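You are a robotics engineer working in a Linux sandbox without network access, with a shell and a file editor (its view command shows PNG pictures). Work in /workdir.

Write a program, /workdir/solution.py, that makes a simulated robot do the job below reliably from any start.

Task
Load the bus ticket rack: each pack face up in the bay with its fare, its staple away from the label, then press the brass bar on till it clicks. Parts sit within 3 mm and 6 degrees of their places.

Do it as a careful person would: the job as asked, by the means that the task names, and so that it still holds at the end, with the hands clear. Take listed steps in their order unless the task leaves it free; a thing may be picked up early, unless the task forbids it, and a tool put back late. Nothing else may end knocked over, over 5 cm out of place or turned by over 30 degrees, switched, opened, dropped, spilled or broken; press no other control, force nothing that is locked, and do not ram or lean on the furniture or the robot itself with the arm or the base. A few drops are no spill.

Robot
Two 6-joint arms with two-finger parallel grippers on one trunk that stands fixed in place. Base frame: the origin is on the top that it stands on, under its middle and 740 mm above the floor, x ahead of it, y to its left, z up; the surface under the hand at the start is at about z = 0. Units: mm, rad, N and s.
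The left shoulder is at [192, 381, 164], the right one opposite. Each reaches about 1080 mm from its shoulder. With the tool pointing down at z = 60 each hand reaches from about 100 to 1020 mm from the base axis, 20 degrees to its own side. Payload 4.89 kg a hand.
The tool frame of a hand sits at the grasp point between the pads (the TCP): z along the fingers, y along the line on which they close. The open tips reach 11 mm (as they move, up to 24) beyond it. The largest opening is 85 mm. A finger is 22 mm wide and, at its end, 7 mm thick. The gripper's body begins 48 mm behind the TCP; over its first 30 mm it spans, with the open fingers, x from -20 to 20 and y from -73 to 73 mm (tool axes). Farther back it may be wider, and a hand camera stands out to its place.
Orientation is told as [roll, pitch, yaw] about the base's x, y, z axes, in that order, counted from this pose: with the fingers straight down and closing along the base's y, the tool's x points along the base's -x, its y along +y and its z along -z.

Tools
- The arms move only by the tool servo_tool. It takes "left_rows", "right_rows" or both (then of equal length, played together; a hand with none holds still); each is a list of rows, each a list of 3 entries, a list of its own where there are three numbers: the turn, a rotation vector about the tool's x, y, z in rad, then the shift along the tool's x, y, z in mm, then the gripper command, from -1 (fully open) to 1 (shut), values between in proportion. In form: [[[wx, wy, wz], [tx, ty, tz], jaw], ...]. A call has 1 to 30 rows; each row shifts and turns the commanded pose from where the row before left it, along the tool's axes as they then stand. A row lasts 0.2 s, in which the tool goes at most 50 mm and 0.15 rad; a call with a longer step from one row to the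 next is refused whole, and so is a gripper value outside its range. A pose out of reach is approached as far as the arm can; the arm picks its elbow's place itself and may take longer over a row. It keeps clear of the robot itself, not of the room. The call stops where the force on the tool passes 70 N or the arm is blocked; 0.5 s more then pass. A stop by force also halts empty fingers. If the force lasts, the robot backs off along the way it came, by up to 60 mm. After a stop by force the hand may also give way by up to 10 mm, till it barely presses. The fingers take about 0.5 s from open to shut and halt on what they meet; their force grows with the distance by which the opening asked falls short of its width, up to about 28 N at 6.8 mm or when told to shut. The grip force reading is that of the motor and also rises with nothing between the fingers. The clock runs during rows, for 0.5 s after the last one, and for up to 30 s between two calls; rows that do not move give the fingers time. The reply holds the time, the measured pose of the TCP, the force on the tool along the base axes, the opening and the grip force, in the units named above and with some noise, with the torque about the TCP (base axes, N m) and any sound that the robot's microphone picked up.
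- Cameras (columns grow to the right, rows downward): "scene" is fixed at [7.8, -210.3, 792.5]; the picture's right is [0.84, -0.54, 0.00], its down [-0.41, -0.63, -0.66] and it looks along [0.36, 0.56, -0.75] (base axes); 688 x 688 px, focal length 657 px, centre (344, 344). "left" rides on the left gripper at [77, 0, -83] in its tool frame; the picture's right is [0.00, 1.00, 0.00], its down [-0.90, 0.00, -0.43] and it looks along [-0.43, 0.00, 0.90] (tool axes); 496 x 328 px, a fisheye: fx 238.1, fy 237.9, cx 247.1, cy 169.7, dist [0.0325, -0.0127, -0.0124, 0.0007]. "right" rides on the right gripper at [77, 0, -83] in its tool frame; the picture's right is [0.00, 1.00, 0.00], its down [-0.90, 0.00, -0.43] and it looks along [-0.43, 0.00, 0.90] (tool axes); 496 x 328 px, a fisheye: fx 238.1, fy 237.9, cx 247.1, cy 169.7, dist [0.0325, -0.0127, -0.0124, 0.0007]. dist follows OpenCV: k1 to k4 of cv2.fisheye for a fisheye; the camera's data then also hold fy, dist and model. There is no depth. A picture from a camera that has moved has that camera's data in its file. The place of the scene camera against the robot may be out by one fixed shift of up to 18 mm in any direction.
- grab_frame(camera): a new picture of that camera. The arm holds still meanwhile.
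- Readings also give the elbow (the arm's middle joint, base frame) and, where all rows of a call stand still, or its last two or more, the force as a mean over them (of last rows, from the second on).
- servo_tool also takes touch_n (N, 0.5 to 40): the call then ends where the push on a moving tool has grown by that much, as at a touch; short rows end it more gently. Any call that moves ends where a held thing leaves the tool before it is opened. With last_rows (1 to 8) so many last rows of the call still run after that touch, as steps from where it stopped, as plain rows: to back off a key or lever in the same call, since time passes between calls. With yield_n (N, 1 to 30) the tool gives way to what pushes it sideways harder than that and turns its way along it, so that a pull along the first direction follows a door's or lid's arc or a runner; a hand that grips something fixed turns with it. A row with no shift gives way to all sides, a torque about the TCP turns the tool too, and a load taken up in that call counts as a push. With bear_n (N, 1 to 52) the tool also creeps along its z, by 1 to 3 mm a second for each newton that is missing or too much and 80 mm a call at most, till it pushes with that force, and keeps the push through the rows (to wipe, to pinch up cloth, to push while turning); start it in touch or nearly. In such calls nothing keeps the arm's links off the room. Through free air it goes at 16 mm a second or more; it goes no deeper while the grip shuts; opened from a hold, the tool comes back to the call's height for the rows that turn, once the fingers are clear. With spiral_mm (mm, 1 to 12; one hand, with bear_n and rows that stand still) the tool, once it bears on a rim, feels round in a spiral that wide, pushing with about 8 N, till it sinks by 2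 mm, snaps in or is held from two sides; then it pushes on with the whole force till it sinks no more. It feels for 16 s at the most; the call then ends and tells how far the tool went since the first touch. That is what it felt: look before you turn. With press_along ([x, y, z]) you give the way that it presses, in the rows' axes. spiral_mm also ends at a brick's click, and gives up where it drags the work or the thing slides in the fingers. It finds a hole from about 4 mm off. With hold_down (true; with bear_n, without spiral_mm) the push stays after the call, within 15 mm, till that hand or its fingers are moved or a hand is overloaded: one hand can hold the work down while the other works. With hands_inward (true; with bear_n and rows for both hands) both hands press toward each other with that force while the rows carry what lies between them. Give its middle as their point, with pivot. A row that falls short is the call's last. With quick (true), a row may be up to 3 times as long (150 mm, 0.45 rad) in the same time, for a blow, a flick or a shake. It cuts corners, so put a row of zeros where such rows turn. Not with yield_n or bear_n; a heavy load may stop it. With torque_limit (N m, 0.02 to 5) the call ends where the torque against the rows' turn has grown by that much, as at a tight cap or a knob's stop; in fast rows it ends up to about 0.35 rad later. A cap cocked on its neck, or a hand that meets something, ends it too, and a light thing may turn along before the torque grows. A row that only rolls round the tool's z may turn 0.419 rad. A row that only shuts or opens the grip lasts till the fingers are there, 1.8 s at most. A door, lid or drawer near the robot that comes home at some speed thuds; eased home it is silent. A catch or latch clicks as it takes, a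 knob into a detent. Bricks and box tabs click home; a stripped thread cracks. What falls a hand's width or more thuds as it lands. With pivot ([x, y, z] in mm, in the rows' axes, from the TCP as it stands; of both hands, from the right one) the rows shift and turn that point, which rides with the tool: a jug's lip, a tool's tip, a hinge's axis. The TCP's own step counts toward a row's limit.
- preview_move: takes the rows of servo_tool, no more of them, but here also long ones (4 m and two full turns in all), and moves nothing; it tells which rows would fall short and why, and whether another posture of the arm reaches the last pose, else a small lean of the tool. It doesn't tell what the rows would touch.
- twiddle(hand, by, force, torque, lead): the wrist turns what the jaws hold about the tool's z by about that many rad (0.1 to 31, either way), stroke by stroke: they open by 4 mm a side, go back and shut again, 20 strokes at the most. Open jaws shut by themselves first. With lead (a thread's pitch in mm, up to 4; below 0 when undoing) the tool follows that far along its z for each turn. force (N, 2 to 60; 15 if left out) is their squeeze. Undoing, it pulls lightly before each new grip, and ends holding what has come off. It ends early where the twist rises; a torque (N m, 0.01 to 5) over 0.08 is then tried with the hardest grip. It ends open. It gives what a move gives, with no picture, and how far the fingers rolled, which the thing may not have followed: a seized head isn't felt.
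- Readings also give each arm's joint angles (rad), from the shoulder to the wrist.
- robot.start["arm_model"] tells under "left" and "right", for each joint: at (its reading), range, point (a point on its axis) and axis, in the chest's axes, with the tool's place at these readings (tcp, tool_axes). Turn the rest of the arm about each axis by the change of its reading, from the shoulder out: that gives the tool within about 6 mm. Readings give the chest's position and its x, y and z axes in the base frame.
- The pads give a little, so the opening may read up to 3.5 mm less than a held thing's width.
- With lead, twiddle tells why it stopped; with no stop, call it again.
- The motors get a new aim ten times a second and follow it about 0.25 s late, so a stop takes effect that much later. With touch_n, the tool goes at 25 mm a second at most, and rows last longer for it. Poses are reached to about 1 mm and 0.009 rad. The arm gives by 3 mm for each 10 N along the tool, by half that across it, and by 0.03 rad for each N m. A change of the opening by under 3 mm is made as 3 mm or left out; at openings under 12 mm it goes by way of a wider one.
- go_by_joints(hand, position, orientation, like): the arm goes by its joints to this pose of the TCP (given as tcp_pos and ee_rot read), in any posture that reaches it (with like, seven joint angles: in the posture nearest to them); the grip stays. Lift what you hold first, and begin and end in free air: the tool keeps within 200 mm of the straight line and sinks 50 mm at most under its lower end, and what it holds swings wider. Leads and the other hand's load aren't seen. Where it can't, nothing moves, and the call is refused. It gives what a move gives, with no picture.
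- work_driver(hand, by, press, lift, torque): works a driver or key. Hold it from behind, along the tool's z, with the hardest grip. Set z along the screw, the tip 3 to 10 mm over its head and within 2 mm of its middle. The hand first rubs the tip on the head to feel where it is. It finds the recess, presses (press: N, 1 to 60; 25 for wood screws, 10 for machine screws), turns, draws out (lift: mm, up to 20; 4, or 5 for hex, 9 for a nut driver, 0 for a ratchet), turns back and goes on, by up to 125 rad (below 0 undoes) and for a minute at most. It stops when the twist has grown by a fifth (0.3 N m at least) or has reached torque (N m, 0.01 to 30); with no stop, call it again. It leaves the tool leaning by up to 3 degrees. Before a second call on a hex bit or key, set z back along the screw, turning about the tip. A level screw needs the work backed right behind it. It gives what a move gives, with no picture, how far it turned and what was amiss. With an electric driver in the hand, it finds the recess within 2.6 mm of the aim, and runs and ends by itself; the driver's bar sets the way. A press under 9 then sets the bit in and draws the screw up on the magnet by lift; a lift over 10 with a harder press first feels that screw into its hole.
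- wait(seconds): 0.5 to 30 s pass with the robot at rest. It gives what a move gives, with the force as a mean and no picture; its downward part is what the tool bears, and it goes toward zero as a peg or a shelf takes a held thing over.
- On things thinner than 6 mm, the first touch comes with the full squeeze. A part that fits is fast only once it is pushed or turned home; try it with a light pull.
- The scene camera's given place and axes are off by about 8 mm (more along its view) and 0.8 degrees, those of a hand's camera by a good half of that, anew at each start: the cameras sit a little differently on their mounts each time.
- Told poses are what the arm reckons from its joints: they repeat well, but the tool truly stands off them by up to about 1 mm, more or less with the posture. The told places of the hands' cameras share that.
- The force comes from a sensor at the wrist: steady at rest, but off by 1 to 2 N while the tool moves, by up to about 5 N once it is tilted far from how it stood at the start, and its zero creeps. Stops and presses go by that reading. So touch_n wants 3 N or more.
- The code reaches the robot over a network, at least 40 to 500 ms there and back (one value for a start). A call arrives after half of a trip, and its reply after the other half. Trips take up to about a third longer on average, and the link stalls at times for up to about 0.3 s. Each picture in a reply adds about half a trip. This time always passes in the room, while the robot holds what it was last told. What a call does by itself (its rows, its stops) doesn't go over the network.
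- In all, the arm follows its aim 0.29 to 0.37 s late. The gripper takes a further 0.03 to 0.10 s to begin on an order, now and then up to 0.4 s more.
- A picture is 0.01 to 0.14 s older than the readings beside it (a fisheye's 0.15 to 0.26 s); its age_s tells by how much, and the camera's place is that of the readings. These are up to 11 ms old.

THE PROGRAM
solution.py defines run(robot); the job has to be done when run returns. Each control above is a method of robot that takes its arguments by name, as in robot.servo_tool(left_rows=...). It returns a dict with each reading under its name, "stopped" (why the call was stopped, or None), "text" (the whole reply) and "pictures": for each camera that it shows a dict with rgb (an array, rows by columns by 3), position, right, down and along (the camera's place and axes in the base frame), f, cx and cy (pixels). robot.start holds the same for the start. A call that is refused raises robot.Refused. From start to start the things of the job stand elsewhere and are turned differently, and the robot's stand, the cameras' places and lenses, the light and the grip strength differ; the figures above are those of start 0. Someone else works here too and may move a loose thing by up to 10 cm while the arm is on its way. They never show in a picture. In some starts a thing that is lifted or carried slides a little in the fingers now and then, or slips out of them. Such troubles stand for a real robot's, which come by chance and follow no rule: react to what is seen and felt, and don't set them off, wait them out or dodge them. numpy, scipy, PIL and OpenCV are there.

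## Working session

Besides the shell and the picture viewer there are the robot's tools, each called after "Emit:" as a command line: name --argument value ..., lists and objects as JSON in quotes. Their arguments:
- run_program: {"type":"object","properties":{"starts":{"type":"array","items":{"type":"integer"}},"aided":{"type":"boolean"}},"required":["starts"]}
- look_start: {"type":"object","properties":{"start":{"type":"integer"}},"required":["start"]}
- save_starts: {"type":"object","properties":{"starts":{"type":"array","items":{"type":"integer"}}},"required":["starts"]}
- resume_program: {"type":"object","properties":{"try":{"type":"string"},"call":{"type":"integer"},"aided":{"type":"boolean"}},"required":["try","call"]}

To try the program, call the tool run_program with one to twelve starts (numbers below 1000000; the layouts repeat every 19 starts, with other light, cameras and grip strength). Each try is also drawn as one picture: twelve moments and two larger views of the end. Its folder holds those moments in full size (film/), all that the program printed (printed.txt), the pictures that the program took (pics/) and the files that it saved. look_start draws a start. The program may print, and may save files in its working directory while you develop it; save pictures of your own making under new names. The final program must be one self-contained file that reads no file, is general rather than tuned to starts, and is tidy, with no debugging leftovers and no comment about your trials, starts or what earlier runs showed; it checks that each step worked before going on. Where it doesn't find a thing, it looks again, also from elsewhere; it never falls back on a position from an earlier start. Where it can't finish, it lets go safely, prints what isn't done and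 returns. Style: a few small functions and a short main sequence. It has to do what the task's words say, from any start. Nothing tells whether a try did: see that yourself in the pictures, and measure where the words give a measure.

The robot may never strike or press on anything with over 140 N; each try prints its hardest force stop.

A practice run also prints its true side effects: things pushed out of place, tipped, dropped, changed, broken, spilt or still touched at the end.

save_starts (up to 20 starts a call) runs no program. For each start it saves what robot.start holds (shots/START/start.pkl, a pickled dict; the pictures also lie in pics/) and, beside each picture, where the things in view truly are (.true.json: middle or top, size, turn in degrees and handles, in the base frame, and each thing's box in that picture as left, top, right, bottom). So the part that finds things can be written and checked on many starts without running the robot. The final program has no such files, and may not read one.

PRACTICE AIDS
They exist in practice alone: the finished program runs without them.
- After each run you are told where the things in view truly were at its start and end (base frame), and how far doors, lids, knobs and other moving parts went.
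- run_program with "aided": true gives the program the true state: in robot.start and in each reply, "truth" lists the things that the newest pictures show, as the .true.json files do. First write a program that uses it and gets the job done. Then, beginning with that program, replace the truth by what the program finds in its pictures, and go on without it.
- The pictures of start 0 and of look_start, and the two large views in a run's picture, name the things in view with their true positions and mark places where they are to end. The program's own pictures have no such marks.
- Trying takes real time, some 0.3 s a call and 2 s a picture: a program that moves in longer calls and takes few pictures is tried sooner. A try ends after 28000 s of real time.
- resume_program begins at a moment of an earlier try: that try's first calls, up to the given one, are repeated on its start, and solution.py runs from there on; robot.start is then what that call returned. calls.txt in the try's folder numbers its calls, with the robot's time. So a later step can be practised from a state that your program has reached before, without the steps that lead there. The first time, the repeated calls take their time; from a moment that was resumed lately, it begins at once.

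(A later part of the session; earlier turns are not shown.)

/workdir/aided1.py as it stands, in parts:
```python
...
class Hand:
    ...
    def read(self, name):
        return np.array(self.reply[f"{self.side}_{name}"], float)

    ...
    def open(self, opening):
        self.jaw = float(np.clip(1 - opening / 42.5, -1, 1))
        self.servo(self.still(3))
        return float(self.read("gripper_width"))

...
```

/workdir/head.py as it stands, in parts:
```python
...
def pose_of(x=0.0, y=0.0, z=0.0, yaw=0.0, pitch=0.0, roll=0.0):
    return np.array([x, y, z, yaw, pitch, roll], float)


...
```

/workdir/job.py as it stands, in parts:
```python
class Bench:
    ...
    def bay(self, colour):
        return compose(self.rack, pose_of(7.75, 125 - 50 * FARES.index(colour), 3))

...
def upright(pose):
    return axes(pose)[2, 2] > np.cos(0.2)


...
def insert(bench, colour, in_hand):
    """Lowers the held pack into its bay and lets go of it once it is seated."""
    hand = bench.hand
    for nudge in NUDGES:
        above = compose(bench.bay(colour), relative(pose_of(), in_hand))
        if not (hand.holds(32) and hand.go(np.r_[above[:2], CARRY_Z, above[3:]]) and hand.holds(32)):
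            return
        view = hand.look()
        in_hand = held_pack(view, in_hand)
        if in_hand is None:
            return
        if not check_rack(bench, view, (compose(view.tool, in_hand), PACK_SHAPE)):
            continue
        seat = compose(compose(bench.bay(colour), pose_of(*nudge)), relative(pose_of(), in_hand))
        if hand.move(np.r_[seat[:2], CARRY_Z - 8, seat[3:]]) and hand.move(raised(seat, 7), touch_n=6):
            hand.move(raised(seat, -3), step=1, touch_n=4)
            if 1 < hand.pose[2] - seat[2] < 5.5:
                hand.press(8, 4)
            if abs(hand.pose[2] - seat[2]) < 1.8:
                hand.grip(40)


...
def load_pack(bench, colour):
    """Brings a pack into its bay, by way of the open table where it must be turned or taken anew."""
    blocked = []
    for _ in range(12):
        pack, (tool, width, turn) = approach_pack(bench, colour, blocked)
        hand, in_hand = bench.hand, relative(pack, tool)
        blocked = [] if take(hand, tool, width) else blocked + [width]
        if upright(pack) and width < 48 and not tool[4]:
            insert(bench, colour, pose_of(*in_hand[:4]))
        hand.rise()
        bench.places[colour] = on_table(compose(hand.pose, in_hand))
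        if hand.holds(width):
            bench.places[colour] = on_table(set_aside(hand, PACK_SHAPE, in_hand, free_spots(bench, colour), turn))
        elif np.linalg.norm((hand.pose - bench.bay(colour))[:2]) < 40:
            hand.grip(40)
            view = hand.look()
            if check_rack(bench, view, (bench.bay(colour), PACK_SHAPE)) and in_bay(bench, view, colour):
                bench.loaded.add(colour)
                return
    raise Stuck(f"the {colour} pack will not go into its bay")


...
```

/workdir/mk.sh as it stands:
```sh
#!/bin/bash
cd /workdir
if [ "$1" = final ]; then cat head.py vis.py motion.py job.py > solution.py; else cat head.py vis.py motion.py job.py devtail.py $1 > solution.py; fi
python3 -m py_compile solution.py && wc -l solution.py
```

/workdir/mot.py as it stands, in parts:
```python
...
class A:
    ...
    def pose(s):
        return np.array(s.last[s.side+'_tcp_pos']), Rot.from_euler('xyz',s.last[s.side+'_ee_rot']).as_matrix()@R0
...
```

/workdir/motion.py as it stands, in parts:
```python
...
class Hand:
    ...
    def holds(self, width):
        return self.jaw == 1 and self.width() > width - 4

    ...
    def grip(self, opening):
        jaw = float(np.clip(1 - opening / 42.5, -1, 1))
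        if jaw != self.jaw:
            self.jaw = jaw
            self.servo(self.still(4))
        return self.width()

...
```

View /workdir/v/a.png

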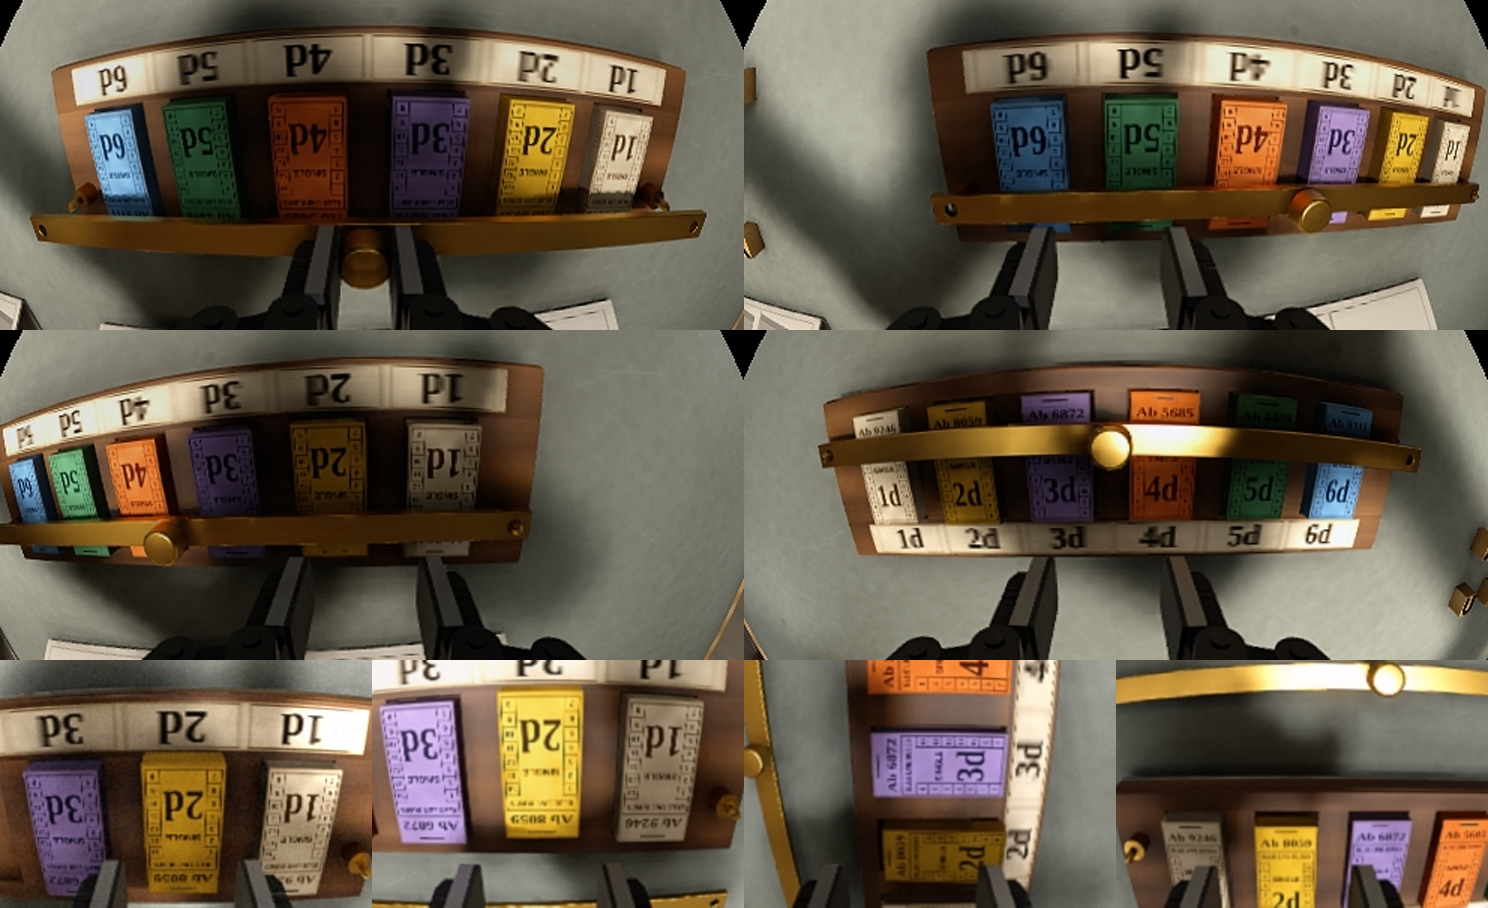

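```bash
cd /workdir && python3 - <<'EOF'
def sub(f,a,b):
    s=open(f).read(); assert s.count(a)==1,(f,a); open(f,'w').write(s.replace(a,b))
sub('job.py','''    """Lowers the held pack into its bay and lets go of it once it is seated."""''','''    """Lowers the held pack into its bay; tells whether it was felt to seat and let go of there."""''')
sub('job.py','''and hand.holds(32)):
            return
''','''and hand.holds(32)):
            return False
''')
sub('job.py','''        if in_hand is None:
            return
''','''        if in_hand is None:
            return False
''')
sub('job.py','''            if abs(hand.pose[2] - seat[2]) < 1.8:
                hand.grip(40)
''','''            if abs(hand.pose[2] - seat[2]) < 1.8 and hand.holds(32):
                hand.grip(40)
                return True
    return False
''')
sub('job.py','''        if upright(pack) and width < 48 and not tool[4]:
            insert(bench, colour, pose_of(*in_hand[:4]))
''','''        seated = upright(pack) and width < 48 and not tool[4] and insert(bench, colour, pose_of(*in_hand[:4]))
''')
sub('job.py','''        elif np.linalg.norm((hand.pose - bench.bay(colour))[:2]) < 40:
            hand.grip(40)
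            view''','''        elif seated:
            view''')
EOF
diff bak/job_028.py job.py; ./mk.sh; cat odd.py
```

```text
274c274
<     """Lowers the held pack into its bay and lets go of it once it is seated."""
---
>     """Lowers the held pack into its bay; tells whether it was felt to seat and let go of there."""
279c279
<             return
---
>             return False
283c283
<             return
---
>             return False
291c291
<             if abs(hand.pose[2] - seat[2]) < 1.8:
---
>             if abs(hand.pose[2] - seat[2]) < 1.8 and hand.holds(32):
292a293,294
>                 return True
>     return False
313,314c315
<         if upright(pack) and width < 48 and not tool[4]:
<             insert(bench, colour, pose_of(*in_hand[:4]))
---
>         seated = upright(pack) and width < 48 and not tool[4] and insert(bench, colour, pose_of(*in_hand[:4]))
319,320c320
<         elif np.linalg.norm((hand.pose - bench.bay(colour))[:2]) < 40:
<             hand.grip(40)
---
>         elif seated:
1022 solution.py
import sys,glob,re
for f in sorted(sum((glob.glob(f'/workdir/runs/{p}*/trace.txt') for p in sys.argv[1:]),[])):
    L=open(f).read().split('\n'); print('==',f.split('/')[3], 'bear8:',sum("'bear_n': 8" in l for l in L), 'noroute:',sum('no route' in l for l in L), 'end',L[-2][:30])
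    for l in L:
        w=l.split()
        if len(w)<2: continue
        odd = ('False' in l) or 'move failed' in l or w[1] in('tumbled_pack','draw_out','set_aside','right_bar','tumbled_bar') or 'stopped' in l or 'thud' in l or (w[1] in('held_pack','lower_bar','plan_grasp') and w[-1]=='None') or 'Traceback' in l or 'Error' in l
        if w[1]=='held_pack' and w[-1]!='None':
            v=[float(x) for x in re.findall(r'-?\d+\.\d+',l)]
            odd = abs(v[0])>2.5 or abs(v[2]+21.3)>2 or len(v)>4 and max(map(abs,v[4:]))>1.5
        if w[1]=='press_home' and w[-1]=='True': odd=False
        if odd: print('  ',' '.join(w)[:150])
```

Emit:
run_program --starts '[183,187,184,191]' --aided true

```text
start 183: the program ran to its end; ended at 377 s after 229 calls; force stops 0; side effects: none; picture: runs/029_start183/film.png
truly, at the start (base frame, mm): ticket rack middle [391.0, 246.0, 23.0], turned -91.0 degrees; cream ticket pack middle [186.0, 228.0, 7.0], turned 93.0 degrees; yellow ticket pack middle [175.0, 323.0, 7.0], turned -127.0 degrees; purple ticket pack middle [274.0, 294.0, 7.0], turned 174.0 degrees; orange ticket pack middle [150.0, 164.0, 7.0], turned 72.0 degrees; green ticket pack middle [260.0, 153.0, 7.0], turned -29.0 degrees; blue ticket pack middle [269.0, 21.0, 7.0], turned -60.0 degrees; keeper bar middle [481.0, 231.0, 11.0], turned -89.0 degrees; letter r block middle [325.0, -112.0, 12.0], turned -101.0 degrees; leaflet middle [626.0, 227.0, 133.0], turned -86.0 degrees; letter u block middle [260.0, -112.0, 12.0], turned -83.0 degrees; letter j block middle [390.0, -175.0, 12.0], turned -93.0 degrees; letter l block middle [325.0, -175.0, 12.0], turned -96.0 degrees; letter k block middle [455.0, -175.0, 12.0], turned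 -95.0 degrees; letter u block middle [260.0, -175.0, 12.0], turned -101.0 degrees
truly, at the end (base frame, mm): ticket rack middle [391.0, 246.0, 23.0], turned -91.0 degrees; cream ticket pack middle [399.0, 370.0, 27.0], turned -91.0 degrees; yellow ticket pack middle [399.0, 321.0, 27.0], turned -91.0 degrees; purple ticket pack middle [399.0, 271.0, 27.0], turned -90.0 degrees; orange ticket pack middle [398.0, 221.0, 27.0], turned -91.0 degrees; green ticket pack middle [398.0, 171.0, 27.0], turned -91.0 degrees; blue ticket pack middle [397.0, 121.0, 27.0], turned -91.0 degrees; keeper bar middle [413.0, 246.0, 46.0], turned -91.0 degrees; leaflet middle [626.0, 227.0, 133.0], turned -86.0 degrees; letter r block middle [325.0, -112.0, 12.0], turned -101.0 degrees
Done: all six packs are in their bays and the bar has clicked on.

start 187: the program ran to its end; ended at 455 s after 282 calls; force stops 0; side effects: none; picture: runs/029_start187/film.png
truly, at the start (base frame, mm): ticket rack middle [382.0, 194.0, 23.0], turned -88.0 degrees; cream ticket pack middle [273.0, 192.0, 7.0], turned 100.0 degrees; yellow ticket pack middle [172.0, 340.0, 7.0], turned -7.0 degrees; purple ticket pack middle [159.0, 27.0, 7.0], turned -40.0 degrees; orange ticket pack middle [462.0, 452.0, 7.0], turned -161.0 degrees; green ticket pack middle [190.0, 123.0, 7.0], turned -154.0 degrees; blue ticket pack middle [190.0, 218.0, 7.0], turned -88.0 degrees; keeper bar middle [491.0, 225.0, 11.0], turned 94.0 degrees; leaflet middle [646.0, 191.0, 133.0], turned -89.0 degrees; letter r block middle [325.0, -112.0, 12.0], turned -101.0 degrees; letter k block middle [455.0, -175.0, 12.0], turned -95.0 degrees; letter j block middle [390.0, -175.0,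 12.0], turned -93.0 degrees; letter u block middle [260.0, -112.0, 12.0], turned -83.0 degrees; letter l block middle [325.0, -175.0, 12.0], turned -96.0 degrees
truly, at the end (base frame, mm): ticket rack middle [382.0, 194.0, 23.0], turned -88.0 degrees; cream ticket pack middle [385.0, 320.0, 27.0], turned -87.0 degrees; yellow ticket pack middle [387.0, 270.0, 27.0], turned -87.0 degrees; purple ticket pack middle [389.0, 220.0, 27.0], turned -88.0 degrees; orange ticket pack middle [391.0, 170.0, 27.0], turned -88.0 degrees; green ticket pack middle [394.0, 120.0, 27.0], turned -88.0 degrees; blue ticket pack middle [395.0, 70.0, 27.0], turned -88.0 degrees; keeper bar middle [404.0, 195.0, 46.0], turned 92.0 degrees; leaflet middle [639.0, -330.0, 133.0], turned -90.0 degrees; leaflet middle [646.0, 191.0, 133.0], turned -89.0 degrees; type chase middle [375.0, -330.0, 8.0], turned -90.0 degrees; letter k block middle [455.0, -175.0, 12.0], turned -95.0 degrees; letter j block middle [390.0, -175.0, 12.0], turned -93.0 degrees; letter l block middle [325.0, -175.0, 12.0], turned -96.0 degrees; letter u block middle [260.0, -175.0, 12.0], turned -101.0 degrees; letter r block middle [325.0, -112.0, 12.0], turned -101.0 degrees
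Done: all six packs are in their bays and the bar has clicked on.

start 184: the program ran to its end; ended at 537 s after 281 calls; force stops 0; side effects: none; picture: runs/029_start184/film.png
truly, at the start (base frame, mm): ticket rack middle [384.0, 220.0, 23.0], turned -90.0 degrees; cream ticket pack middle [276.0, 437.0, 7.0], turned 158.0 degrees; yellow ticket pack middle [263.0, 259.0, 7.0], turned -153.0 degrees; purple ticket pack middle [275.0, -5.0, 7.0], turned -83.0 degrees; orange ticket pack middle [281.0, 148.0, 7.0], turned -174.0 degrees; green ticket pack middle [117.0, 126.0, 7.0], turned 154.0 degrees; blue ticket pack middle [155.0, 346.0, 7.0], turned 159.0 degrees; keeper bar middle [473.0, 171.0, 11.0], turned -93.0 degrees; leaflet middle [623.0, 275.0, 133.0], turned -91.0 degrees; letter r block middle [325.0, -112.0, 12.0], turned -101.0 degrees; letter k block middle [455.0, -175.0, 12.0], turned -95.0 degrees; letter j block middle [390.0, -175.0, 12.0], turned -93.0 degrees; letter u block middle [260.0, -112.0, 12.0], turned -83.0 degrees; letter l block middle [325.0, -175.0, 12.0], turned -96.0 degrees; letter u block middle [260.0, -175.0, 12.0], turned -101.0 degrees
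truly, at the end (base frame, mm): ticket rack middle [384.0, 220.0, 23.0], turned -90.0 degrees; cream ticket pack middle [390.0, 345.0, 27.0], turned -90.0 degrees; yellow ticket pack middle [390.0, 295.0, 27.0], turned -89.0 degrees; purple ticket pack middle [391.0, 245.0, 27.0], turned -90.0 degrees; orange ticket pack middle [391.0, 195.0, 27.0], turned -89.0 degrees; green ticket pack middle [391.0, 145.0, 27.0], turned -90.0 degrees; blue ticket pack middle [392.0, 95.0, 27.0], turned -90.0 degrees; keeper bar middle [405.0, 220.0, 46.0], turned -90.0 degrees; leaflet middle [623.0, 275.0, 133.0], turned -91.0 degrees; letter r block middle [325.0, -112.0, 12.0], turned -101.0 degrees; letter u block middle [260.0, -112.0, 12.0], turned -83.0 degrees
Done: all six packs are in their bays and the bar has clicked on.

start 191: the program ran to its end; ended at 478 s after 332 calls; force stops 0; side effects: none; picture: runs/029_start191/film.png
truly, at the start (base frame, mm): ticket rack middle [371.0, 253.0, 23.0], turned -88.0 degrees; cream ticket pack middle [142.0, 242.0, 7.0], turned 162.0 degrees; yellow ticket pack middle [229.0, 269.0, 7.0], turned -168.0 degrees; purple ticket pack middle [194.0, -40.0, 7.0], turned 24.0 degrees; orange ticket pack middle [169.0, 349.0, 7.0], turned 99.0 degrees; green ticket pack middle [205.0, 61.0, 7.0], turned 25.0 degrees; blue ticket pack middle [260.0, 458.0, 7.0], turned -102.0 degrees; keeper bar middle [470.0, 341.0, 11.0], turned 91.0 degrees; letter r block middle [325.0, -112.0, 12.0], turned -101.0 degrees; leaflet middle [627.0, 280.0, 133.0], turned -90.0 degrees; letter u block middle [260.0, -112.0, 12.0], turned -83.0 degrees; letter j block middle [390.0, -175.0, 12.0], turned -93.0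 degrees; letter l block middle [325.0, -175.0, 12.0], turned -96.0 degrees; letter k block middle [455.0, -175.0, 12.0], turned -95.0 degrees; letter u block middle [260.0, -175.0, 12.0], turned -101.0 degrees
truly, at the end (base frame, mm): ticket rack middle [371.0, 253.0, 23.0], turned -88.0 degrees; cream ticket pack middle [375.0, 379.0, 27.0], turned -89.0 degrees; yellow ticket pack middle [377.0, 328.0, 27.0], turned -88.0 degrees; purple ticket pack middle [379.0, 279.0, 27.0], turned -89.0 degrees; orange ticket pack middle [380.0, 229.0, 27.0], turned -88.0 degrees; green ticket pack middle [382.0, 179.0, 27.0], turned -88.0 degrees; blue ticket pack middle [383.0, 129.0, 27.0], turned -88.0 degrees; keeper bar middle [393.0, 254.0, 46.0], turned 92.0 degrees; leaflet middle [627.0, 280.0, 133.0], turned -90.0 degrees; leaflet middle [639.0, -330.0, 133.0], turned -90.0 degrees; type chase middle [375.0, -330.0, 8.0], turned -90.0 degrees; letter k block middle [455.0, -175.0, 12.0], turned -95.0 degrees; letter j block middle [390.0, -175.0, 12.0], turned -93.0 degrees; letter l block middle [325.0, -175.0, 12.0], turned -96.0 degrees; letter u block middle [260.0, -175.0, 12.0], turned -101.0 degrees; letter r block middle [325.0, -112.0, 12.0], turned -101.0 degrees
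Done: all six packs are in their bays and the bar has clicked on.
```

```bash
cd /workdir && python3 odd.py 029; for s in 183 187 184 191; do echo == $s; awk '/ find_bar ->/{f=1} f' runs/029_start$s/trace.txt | grep -E "servo|held_bar|find_bar|lower_bar" | cut -c1-150; done
```

```text
== 029_start183 bear8: 1 noroute: 0 end 368 fit_bar -> None
   144 servo {} (277.2 170.2 84.1 8.3 0.2 0.1) [-0.4, -0.2, -0.6] 0.0 stopped in row 11 (right hand): the held thing left the tool; the commanded pose is
   144 move failed (398.5 169.9 84.0 -0.7) (277.2 170.2 84.1 8.3 0.2 0.1) time: 144.0|left_tcp_pos: [-235.1, 689.7, 262.5]|left_ee_rot: [0.0, -0.002, 2.7
   144 insert green -> False
   193 servo {} (239.6 169.9 84.2 106.5 0.2 -0.1) [-0.5, 0.0, -0.1] 0.0 stopped in row 13 (right hand): the held thing left the tool; the commanded pose 
   193 move failed (400.9 369.9 84.0 -0.7) (239.6 169.9 84.2 106.5 0.2 -0.1) time: 192.9|left_tcp_pos: [-235.0, 689.8, 262.5]|left_ee_rot: [0.0, -0.002, 
   193 insert cream -> False
   226 held_pack -> (2.3 -0.7 -24.6 -0.0)
== 029_start184 bear8: 3 noroute: 14 end 528 fit_bar -> None
   184 servo {} (240.0 169.8 83.8 0.5 0.0 0.1) [-0.4, -0.1, 0.6] 0.0 stopped in row 15 (right hand): the held thing left the tool; the commanded pose is 
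   184 move failed (391.8 194.2 84.0 0.5) (240.0 169.8 83.8 0.5 0.0 0.1) time: 184.1|left_tcp_pos: [-234.4, 690.6, 287.4]|left_ee_rot: [0.0, 0.002, 2.74]
   184 insert orange -> False
   333 set_aside -> (170.2 -0.0 16.2 -0.2 0.0 0.1)
   367 held_pack -> (0.7 -0.9 -24.8 180.0)
   382 held_pack -> (0.4 -0.5 -24.6 180.0)
== 029_start187 bear8: 3 noroute: 4 end 447 fit_bar -> None
   79 insert purple -> False
   176 held_pack -> (-0.5 -0.7 -24.0 0.0)
   254 set_aside -> (170.6 -0.3 8.1 180.0 0.0 0.1)
   278 servo {} (170.3 -1.0 83.7 180.0 -0.1 0.1) [0.1, 0.1, -0.2] 0.0 stopped in row 4 (right hand): the held thing left the tool; the commanded pose is 
   278 move failed (170.8 -1.0 84.0 180.2) (170.3 -1.0 83.7 180.0 -0.1 0.1) time: 278.2|left_tcp_pos: [-235.4, 689.7, 303.8]|left_ee_rot: [0.0, 0.0, 2.74
   278 insert yellow -> False
== 029_start191 bear8: 0 noroute: 20 end 469 fit_bar -> None
   84 servo {} (239.6 170.3 83.8 28.4 0.0 -0.3) [-0.1, 0.3, -0.3] 0.0 stopped in row 21 (right hand): the held thing left the tool; the commanded pose is
   84 move failed (378.0 278.9 84.0 1.7) (239.6 170.3 83.8 28.4 0.0 -0.3) time: 83.9|left_tcp_pos: [-235.1, 690.9, 336.0]|left_ee_rot: [-0.002, -0.001, 2
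   84 insert purple -> False
   199 servo {} (229.7 268.9 83.9 -77.8) [0.3, -0.1, 0.0] 0.0 stopped in row 4 (right hand): the held thing left the tool; the commanded pose is now the
   199 move failed (229.3 269.0 84.0 -78.0) (229.7 268.9 83.9 -77.8) time: 199.4|left_tcp_pos: [-235.1, 690.9, 336.0]|left_ee_rot: [-0.002, -0.001, 2.74]
   199 insert yellow -> False
   268 servo {} (239.6 170.0 92.7 -25.8 -20.0 0.2) [-0.9, 1.9, 0.8] 0.0 stopped in row 5 (right hand): the held thing left the tool; the commanded pose i
   268 move failed (170.0 15.0 95.7 -90.0 -20.1 0.0) (239.6 170.0 92.7 -25.8 -20.0 0.2) time: 267.7|left_tcp_pos: [-235.1, 690.9, 336.0]|left_ee_rot: [-0
   269 set_aside -> (253.1 163.5 72.0 -25.8 0.1 0.0)
   386 set_aside -> (170.4 0.0 6.9 -89.9 0.3 0.0)
== 183
326  find_bar -> (481.2 230.3 2.4 0.7 0.0 -0.2)
338   servo {'touch_n': 6} (481.2 230.6 31.4 0.8) [0.6, 0.7, 0.2] 35.7 
343   held_bar -> [(413.3 244.8 65.4 -0.9 0.1 -0.0),0.94]
347   servo {'touch_n': 6} (413.7 245.0 80.9 -0.8 0.1 0.1) [0.1, 0.1, -2.2] 17.8 
352   servo {'touch_n': 4} (413.6 244.9 66.9 -0.8 0.1 0.1) [-0.2, 0.7, -2.6] 17.8 touch
352  lower_bar -> True
355   servo {'bear_n': 32} (413.5 245.5 63.3 -0.8 0.0 0.1) [-6.0, -8.8, 29.0] 17.8  heard: snap
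368  find_bar -> (413.1 244.5 36.8 -0.6 0.0 0.2)
== 187
408  find_bar -> (489.7 224.3 2.6 4.2 0.0 0.3)
419   servo {'touch_n': 6} (489.8 224.0 31.3 4.1 0.2 0.1) [-0.8, 0.8, 0.0] 35.6 
424   held_bar -> [(403.1 195.5 65.8 2.4 -0.2 0.1),0.89]
428   servo {'touch_n': 6} (403.5 196.2 81.2 2.4 0.1 -0.2) [-0.4, 0.6, -1.7] 18.0 
432   servo {'touch_n': 4} (402.9 195.6 67.4 2.4 0.2 0.0) [-0.4, 0.6, -1.8] 18.0 touch
432  lower_bar -> True
434   servo {'bear_n': 32} (403.5 195.2 63.9 2.4) [-9.3, 3.6, 29.2] 18.0  heard: snap
447  find_bar -> (403.1 194.8 36.8 2.5 0.0 0.2)
== 184
476  find_bar -> (473.8 169.6 2.2 -2.9 0.0 0.2)
490   servo {'touch_n': 6} (473.5 169.5 30.9 -2.8) [-0.4, -0.1, 0.9] 36.0 
497   held_bar -> [(406.8 219.8 65.5 0.2 -0.3 -0.1),0.89]
502   servo {'touch_n': 6} (406.0 219.3 80.7 0.4 0.2 0.0) [-0.2, 0.1, -1.7] 18.0 
507   servo {'touch_n': 4} (405.7 219.2 66.8 0.4 0.2 0.0) [-0.4, 0.4, -1.6] 18.0 touch
507  lower_bar -> True
510   servo {'bear_n': 32} (406.0 219.4 63.5 0.4) [-6.2, -7.1, 29.6] 18.0  heard: snap
528  find_bar -> (405.8 219.1 36.9 0.5 0.0 0.2)
== 191
429  find_bar -> (469.0 340.7 2.8 0.6 0.0 0.1)
440   servo {'touch_n': 6} (469.0 340.7 31.1 0.5 0.3 -0.3) [0.3, -0.3, -0.1] 36.0 
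445   held_bar -> [(391.6 254.1 65.8 1.7 0.1 0.0),0.92]
450   servo {'touch_n': 6} (393.3 254.6 80.8 1.5 0.1 0.0) [0.3, 0.0, -1.8] 17.8 
453   servo {'touch_n': 4} (392.3 254.4 67.5 1.6 -0.3 -0.1) [0.6, 1.0, -0.9] 17.8 touch
453  lower_bar -> True
456   servo {'bear_n': 32} (392.8 254.3 63.6 1.6 -0.2 0.0) [-7.0, 1.2, 30.0] 17.8  heard: snap
469  find_bar -> (392.2 253.9 37.2 1.8 0.0 0.1)
```

```bash
cd /workdir && for f in head vis motion job; do cp $f.py bak/${f}_030.py; done; ./mk.sh final; cp solution.py bak/solution_final_030.py; md5sum solution.py
```

```text
970 solution.py
2e532df722c1ca6ef13d31c1cb028471  solution.py
```

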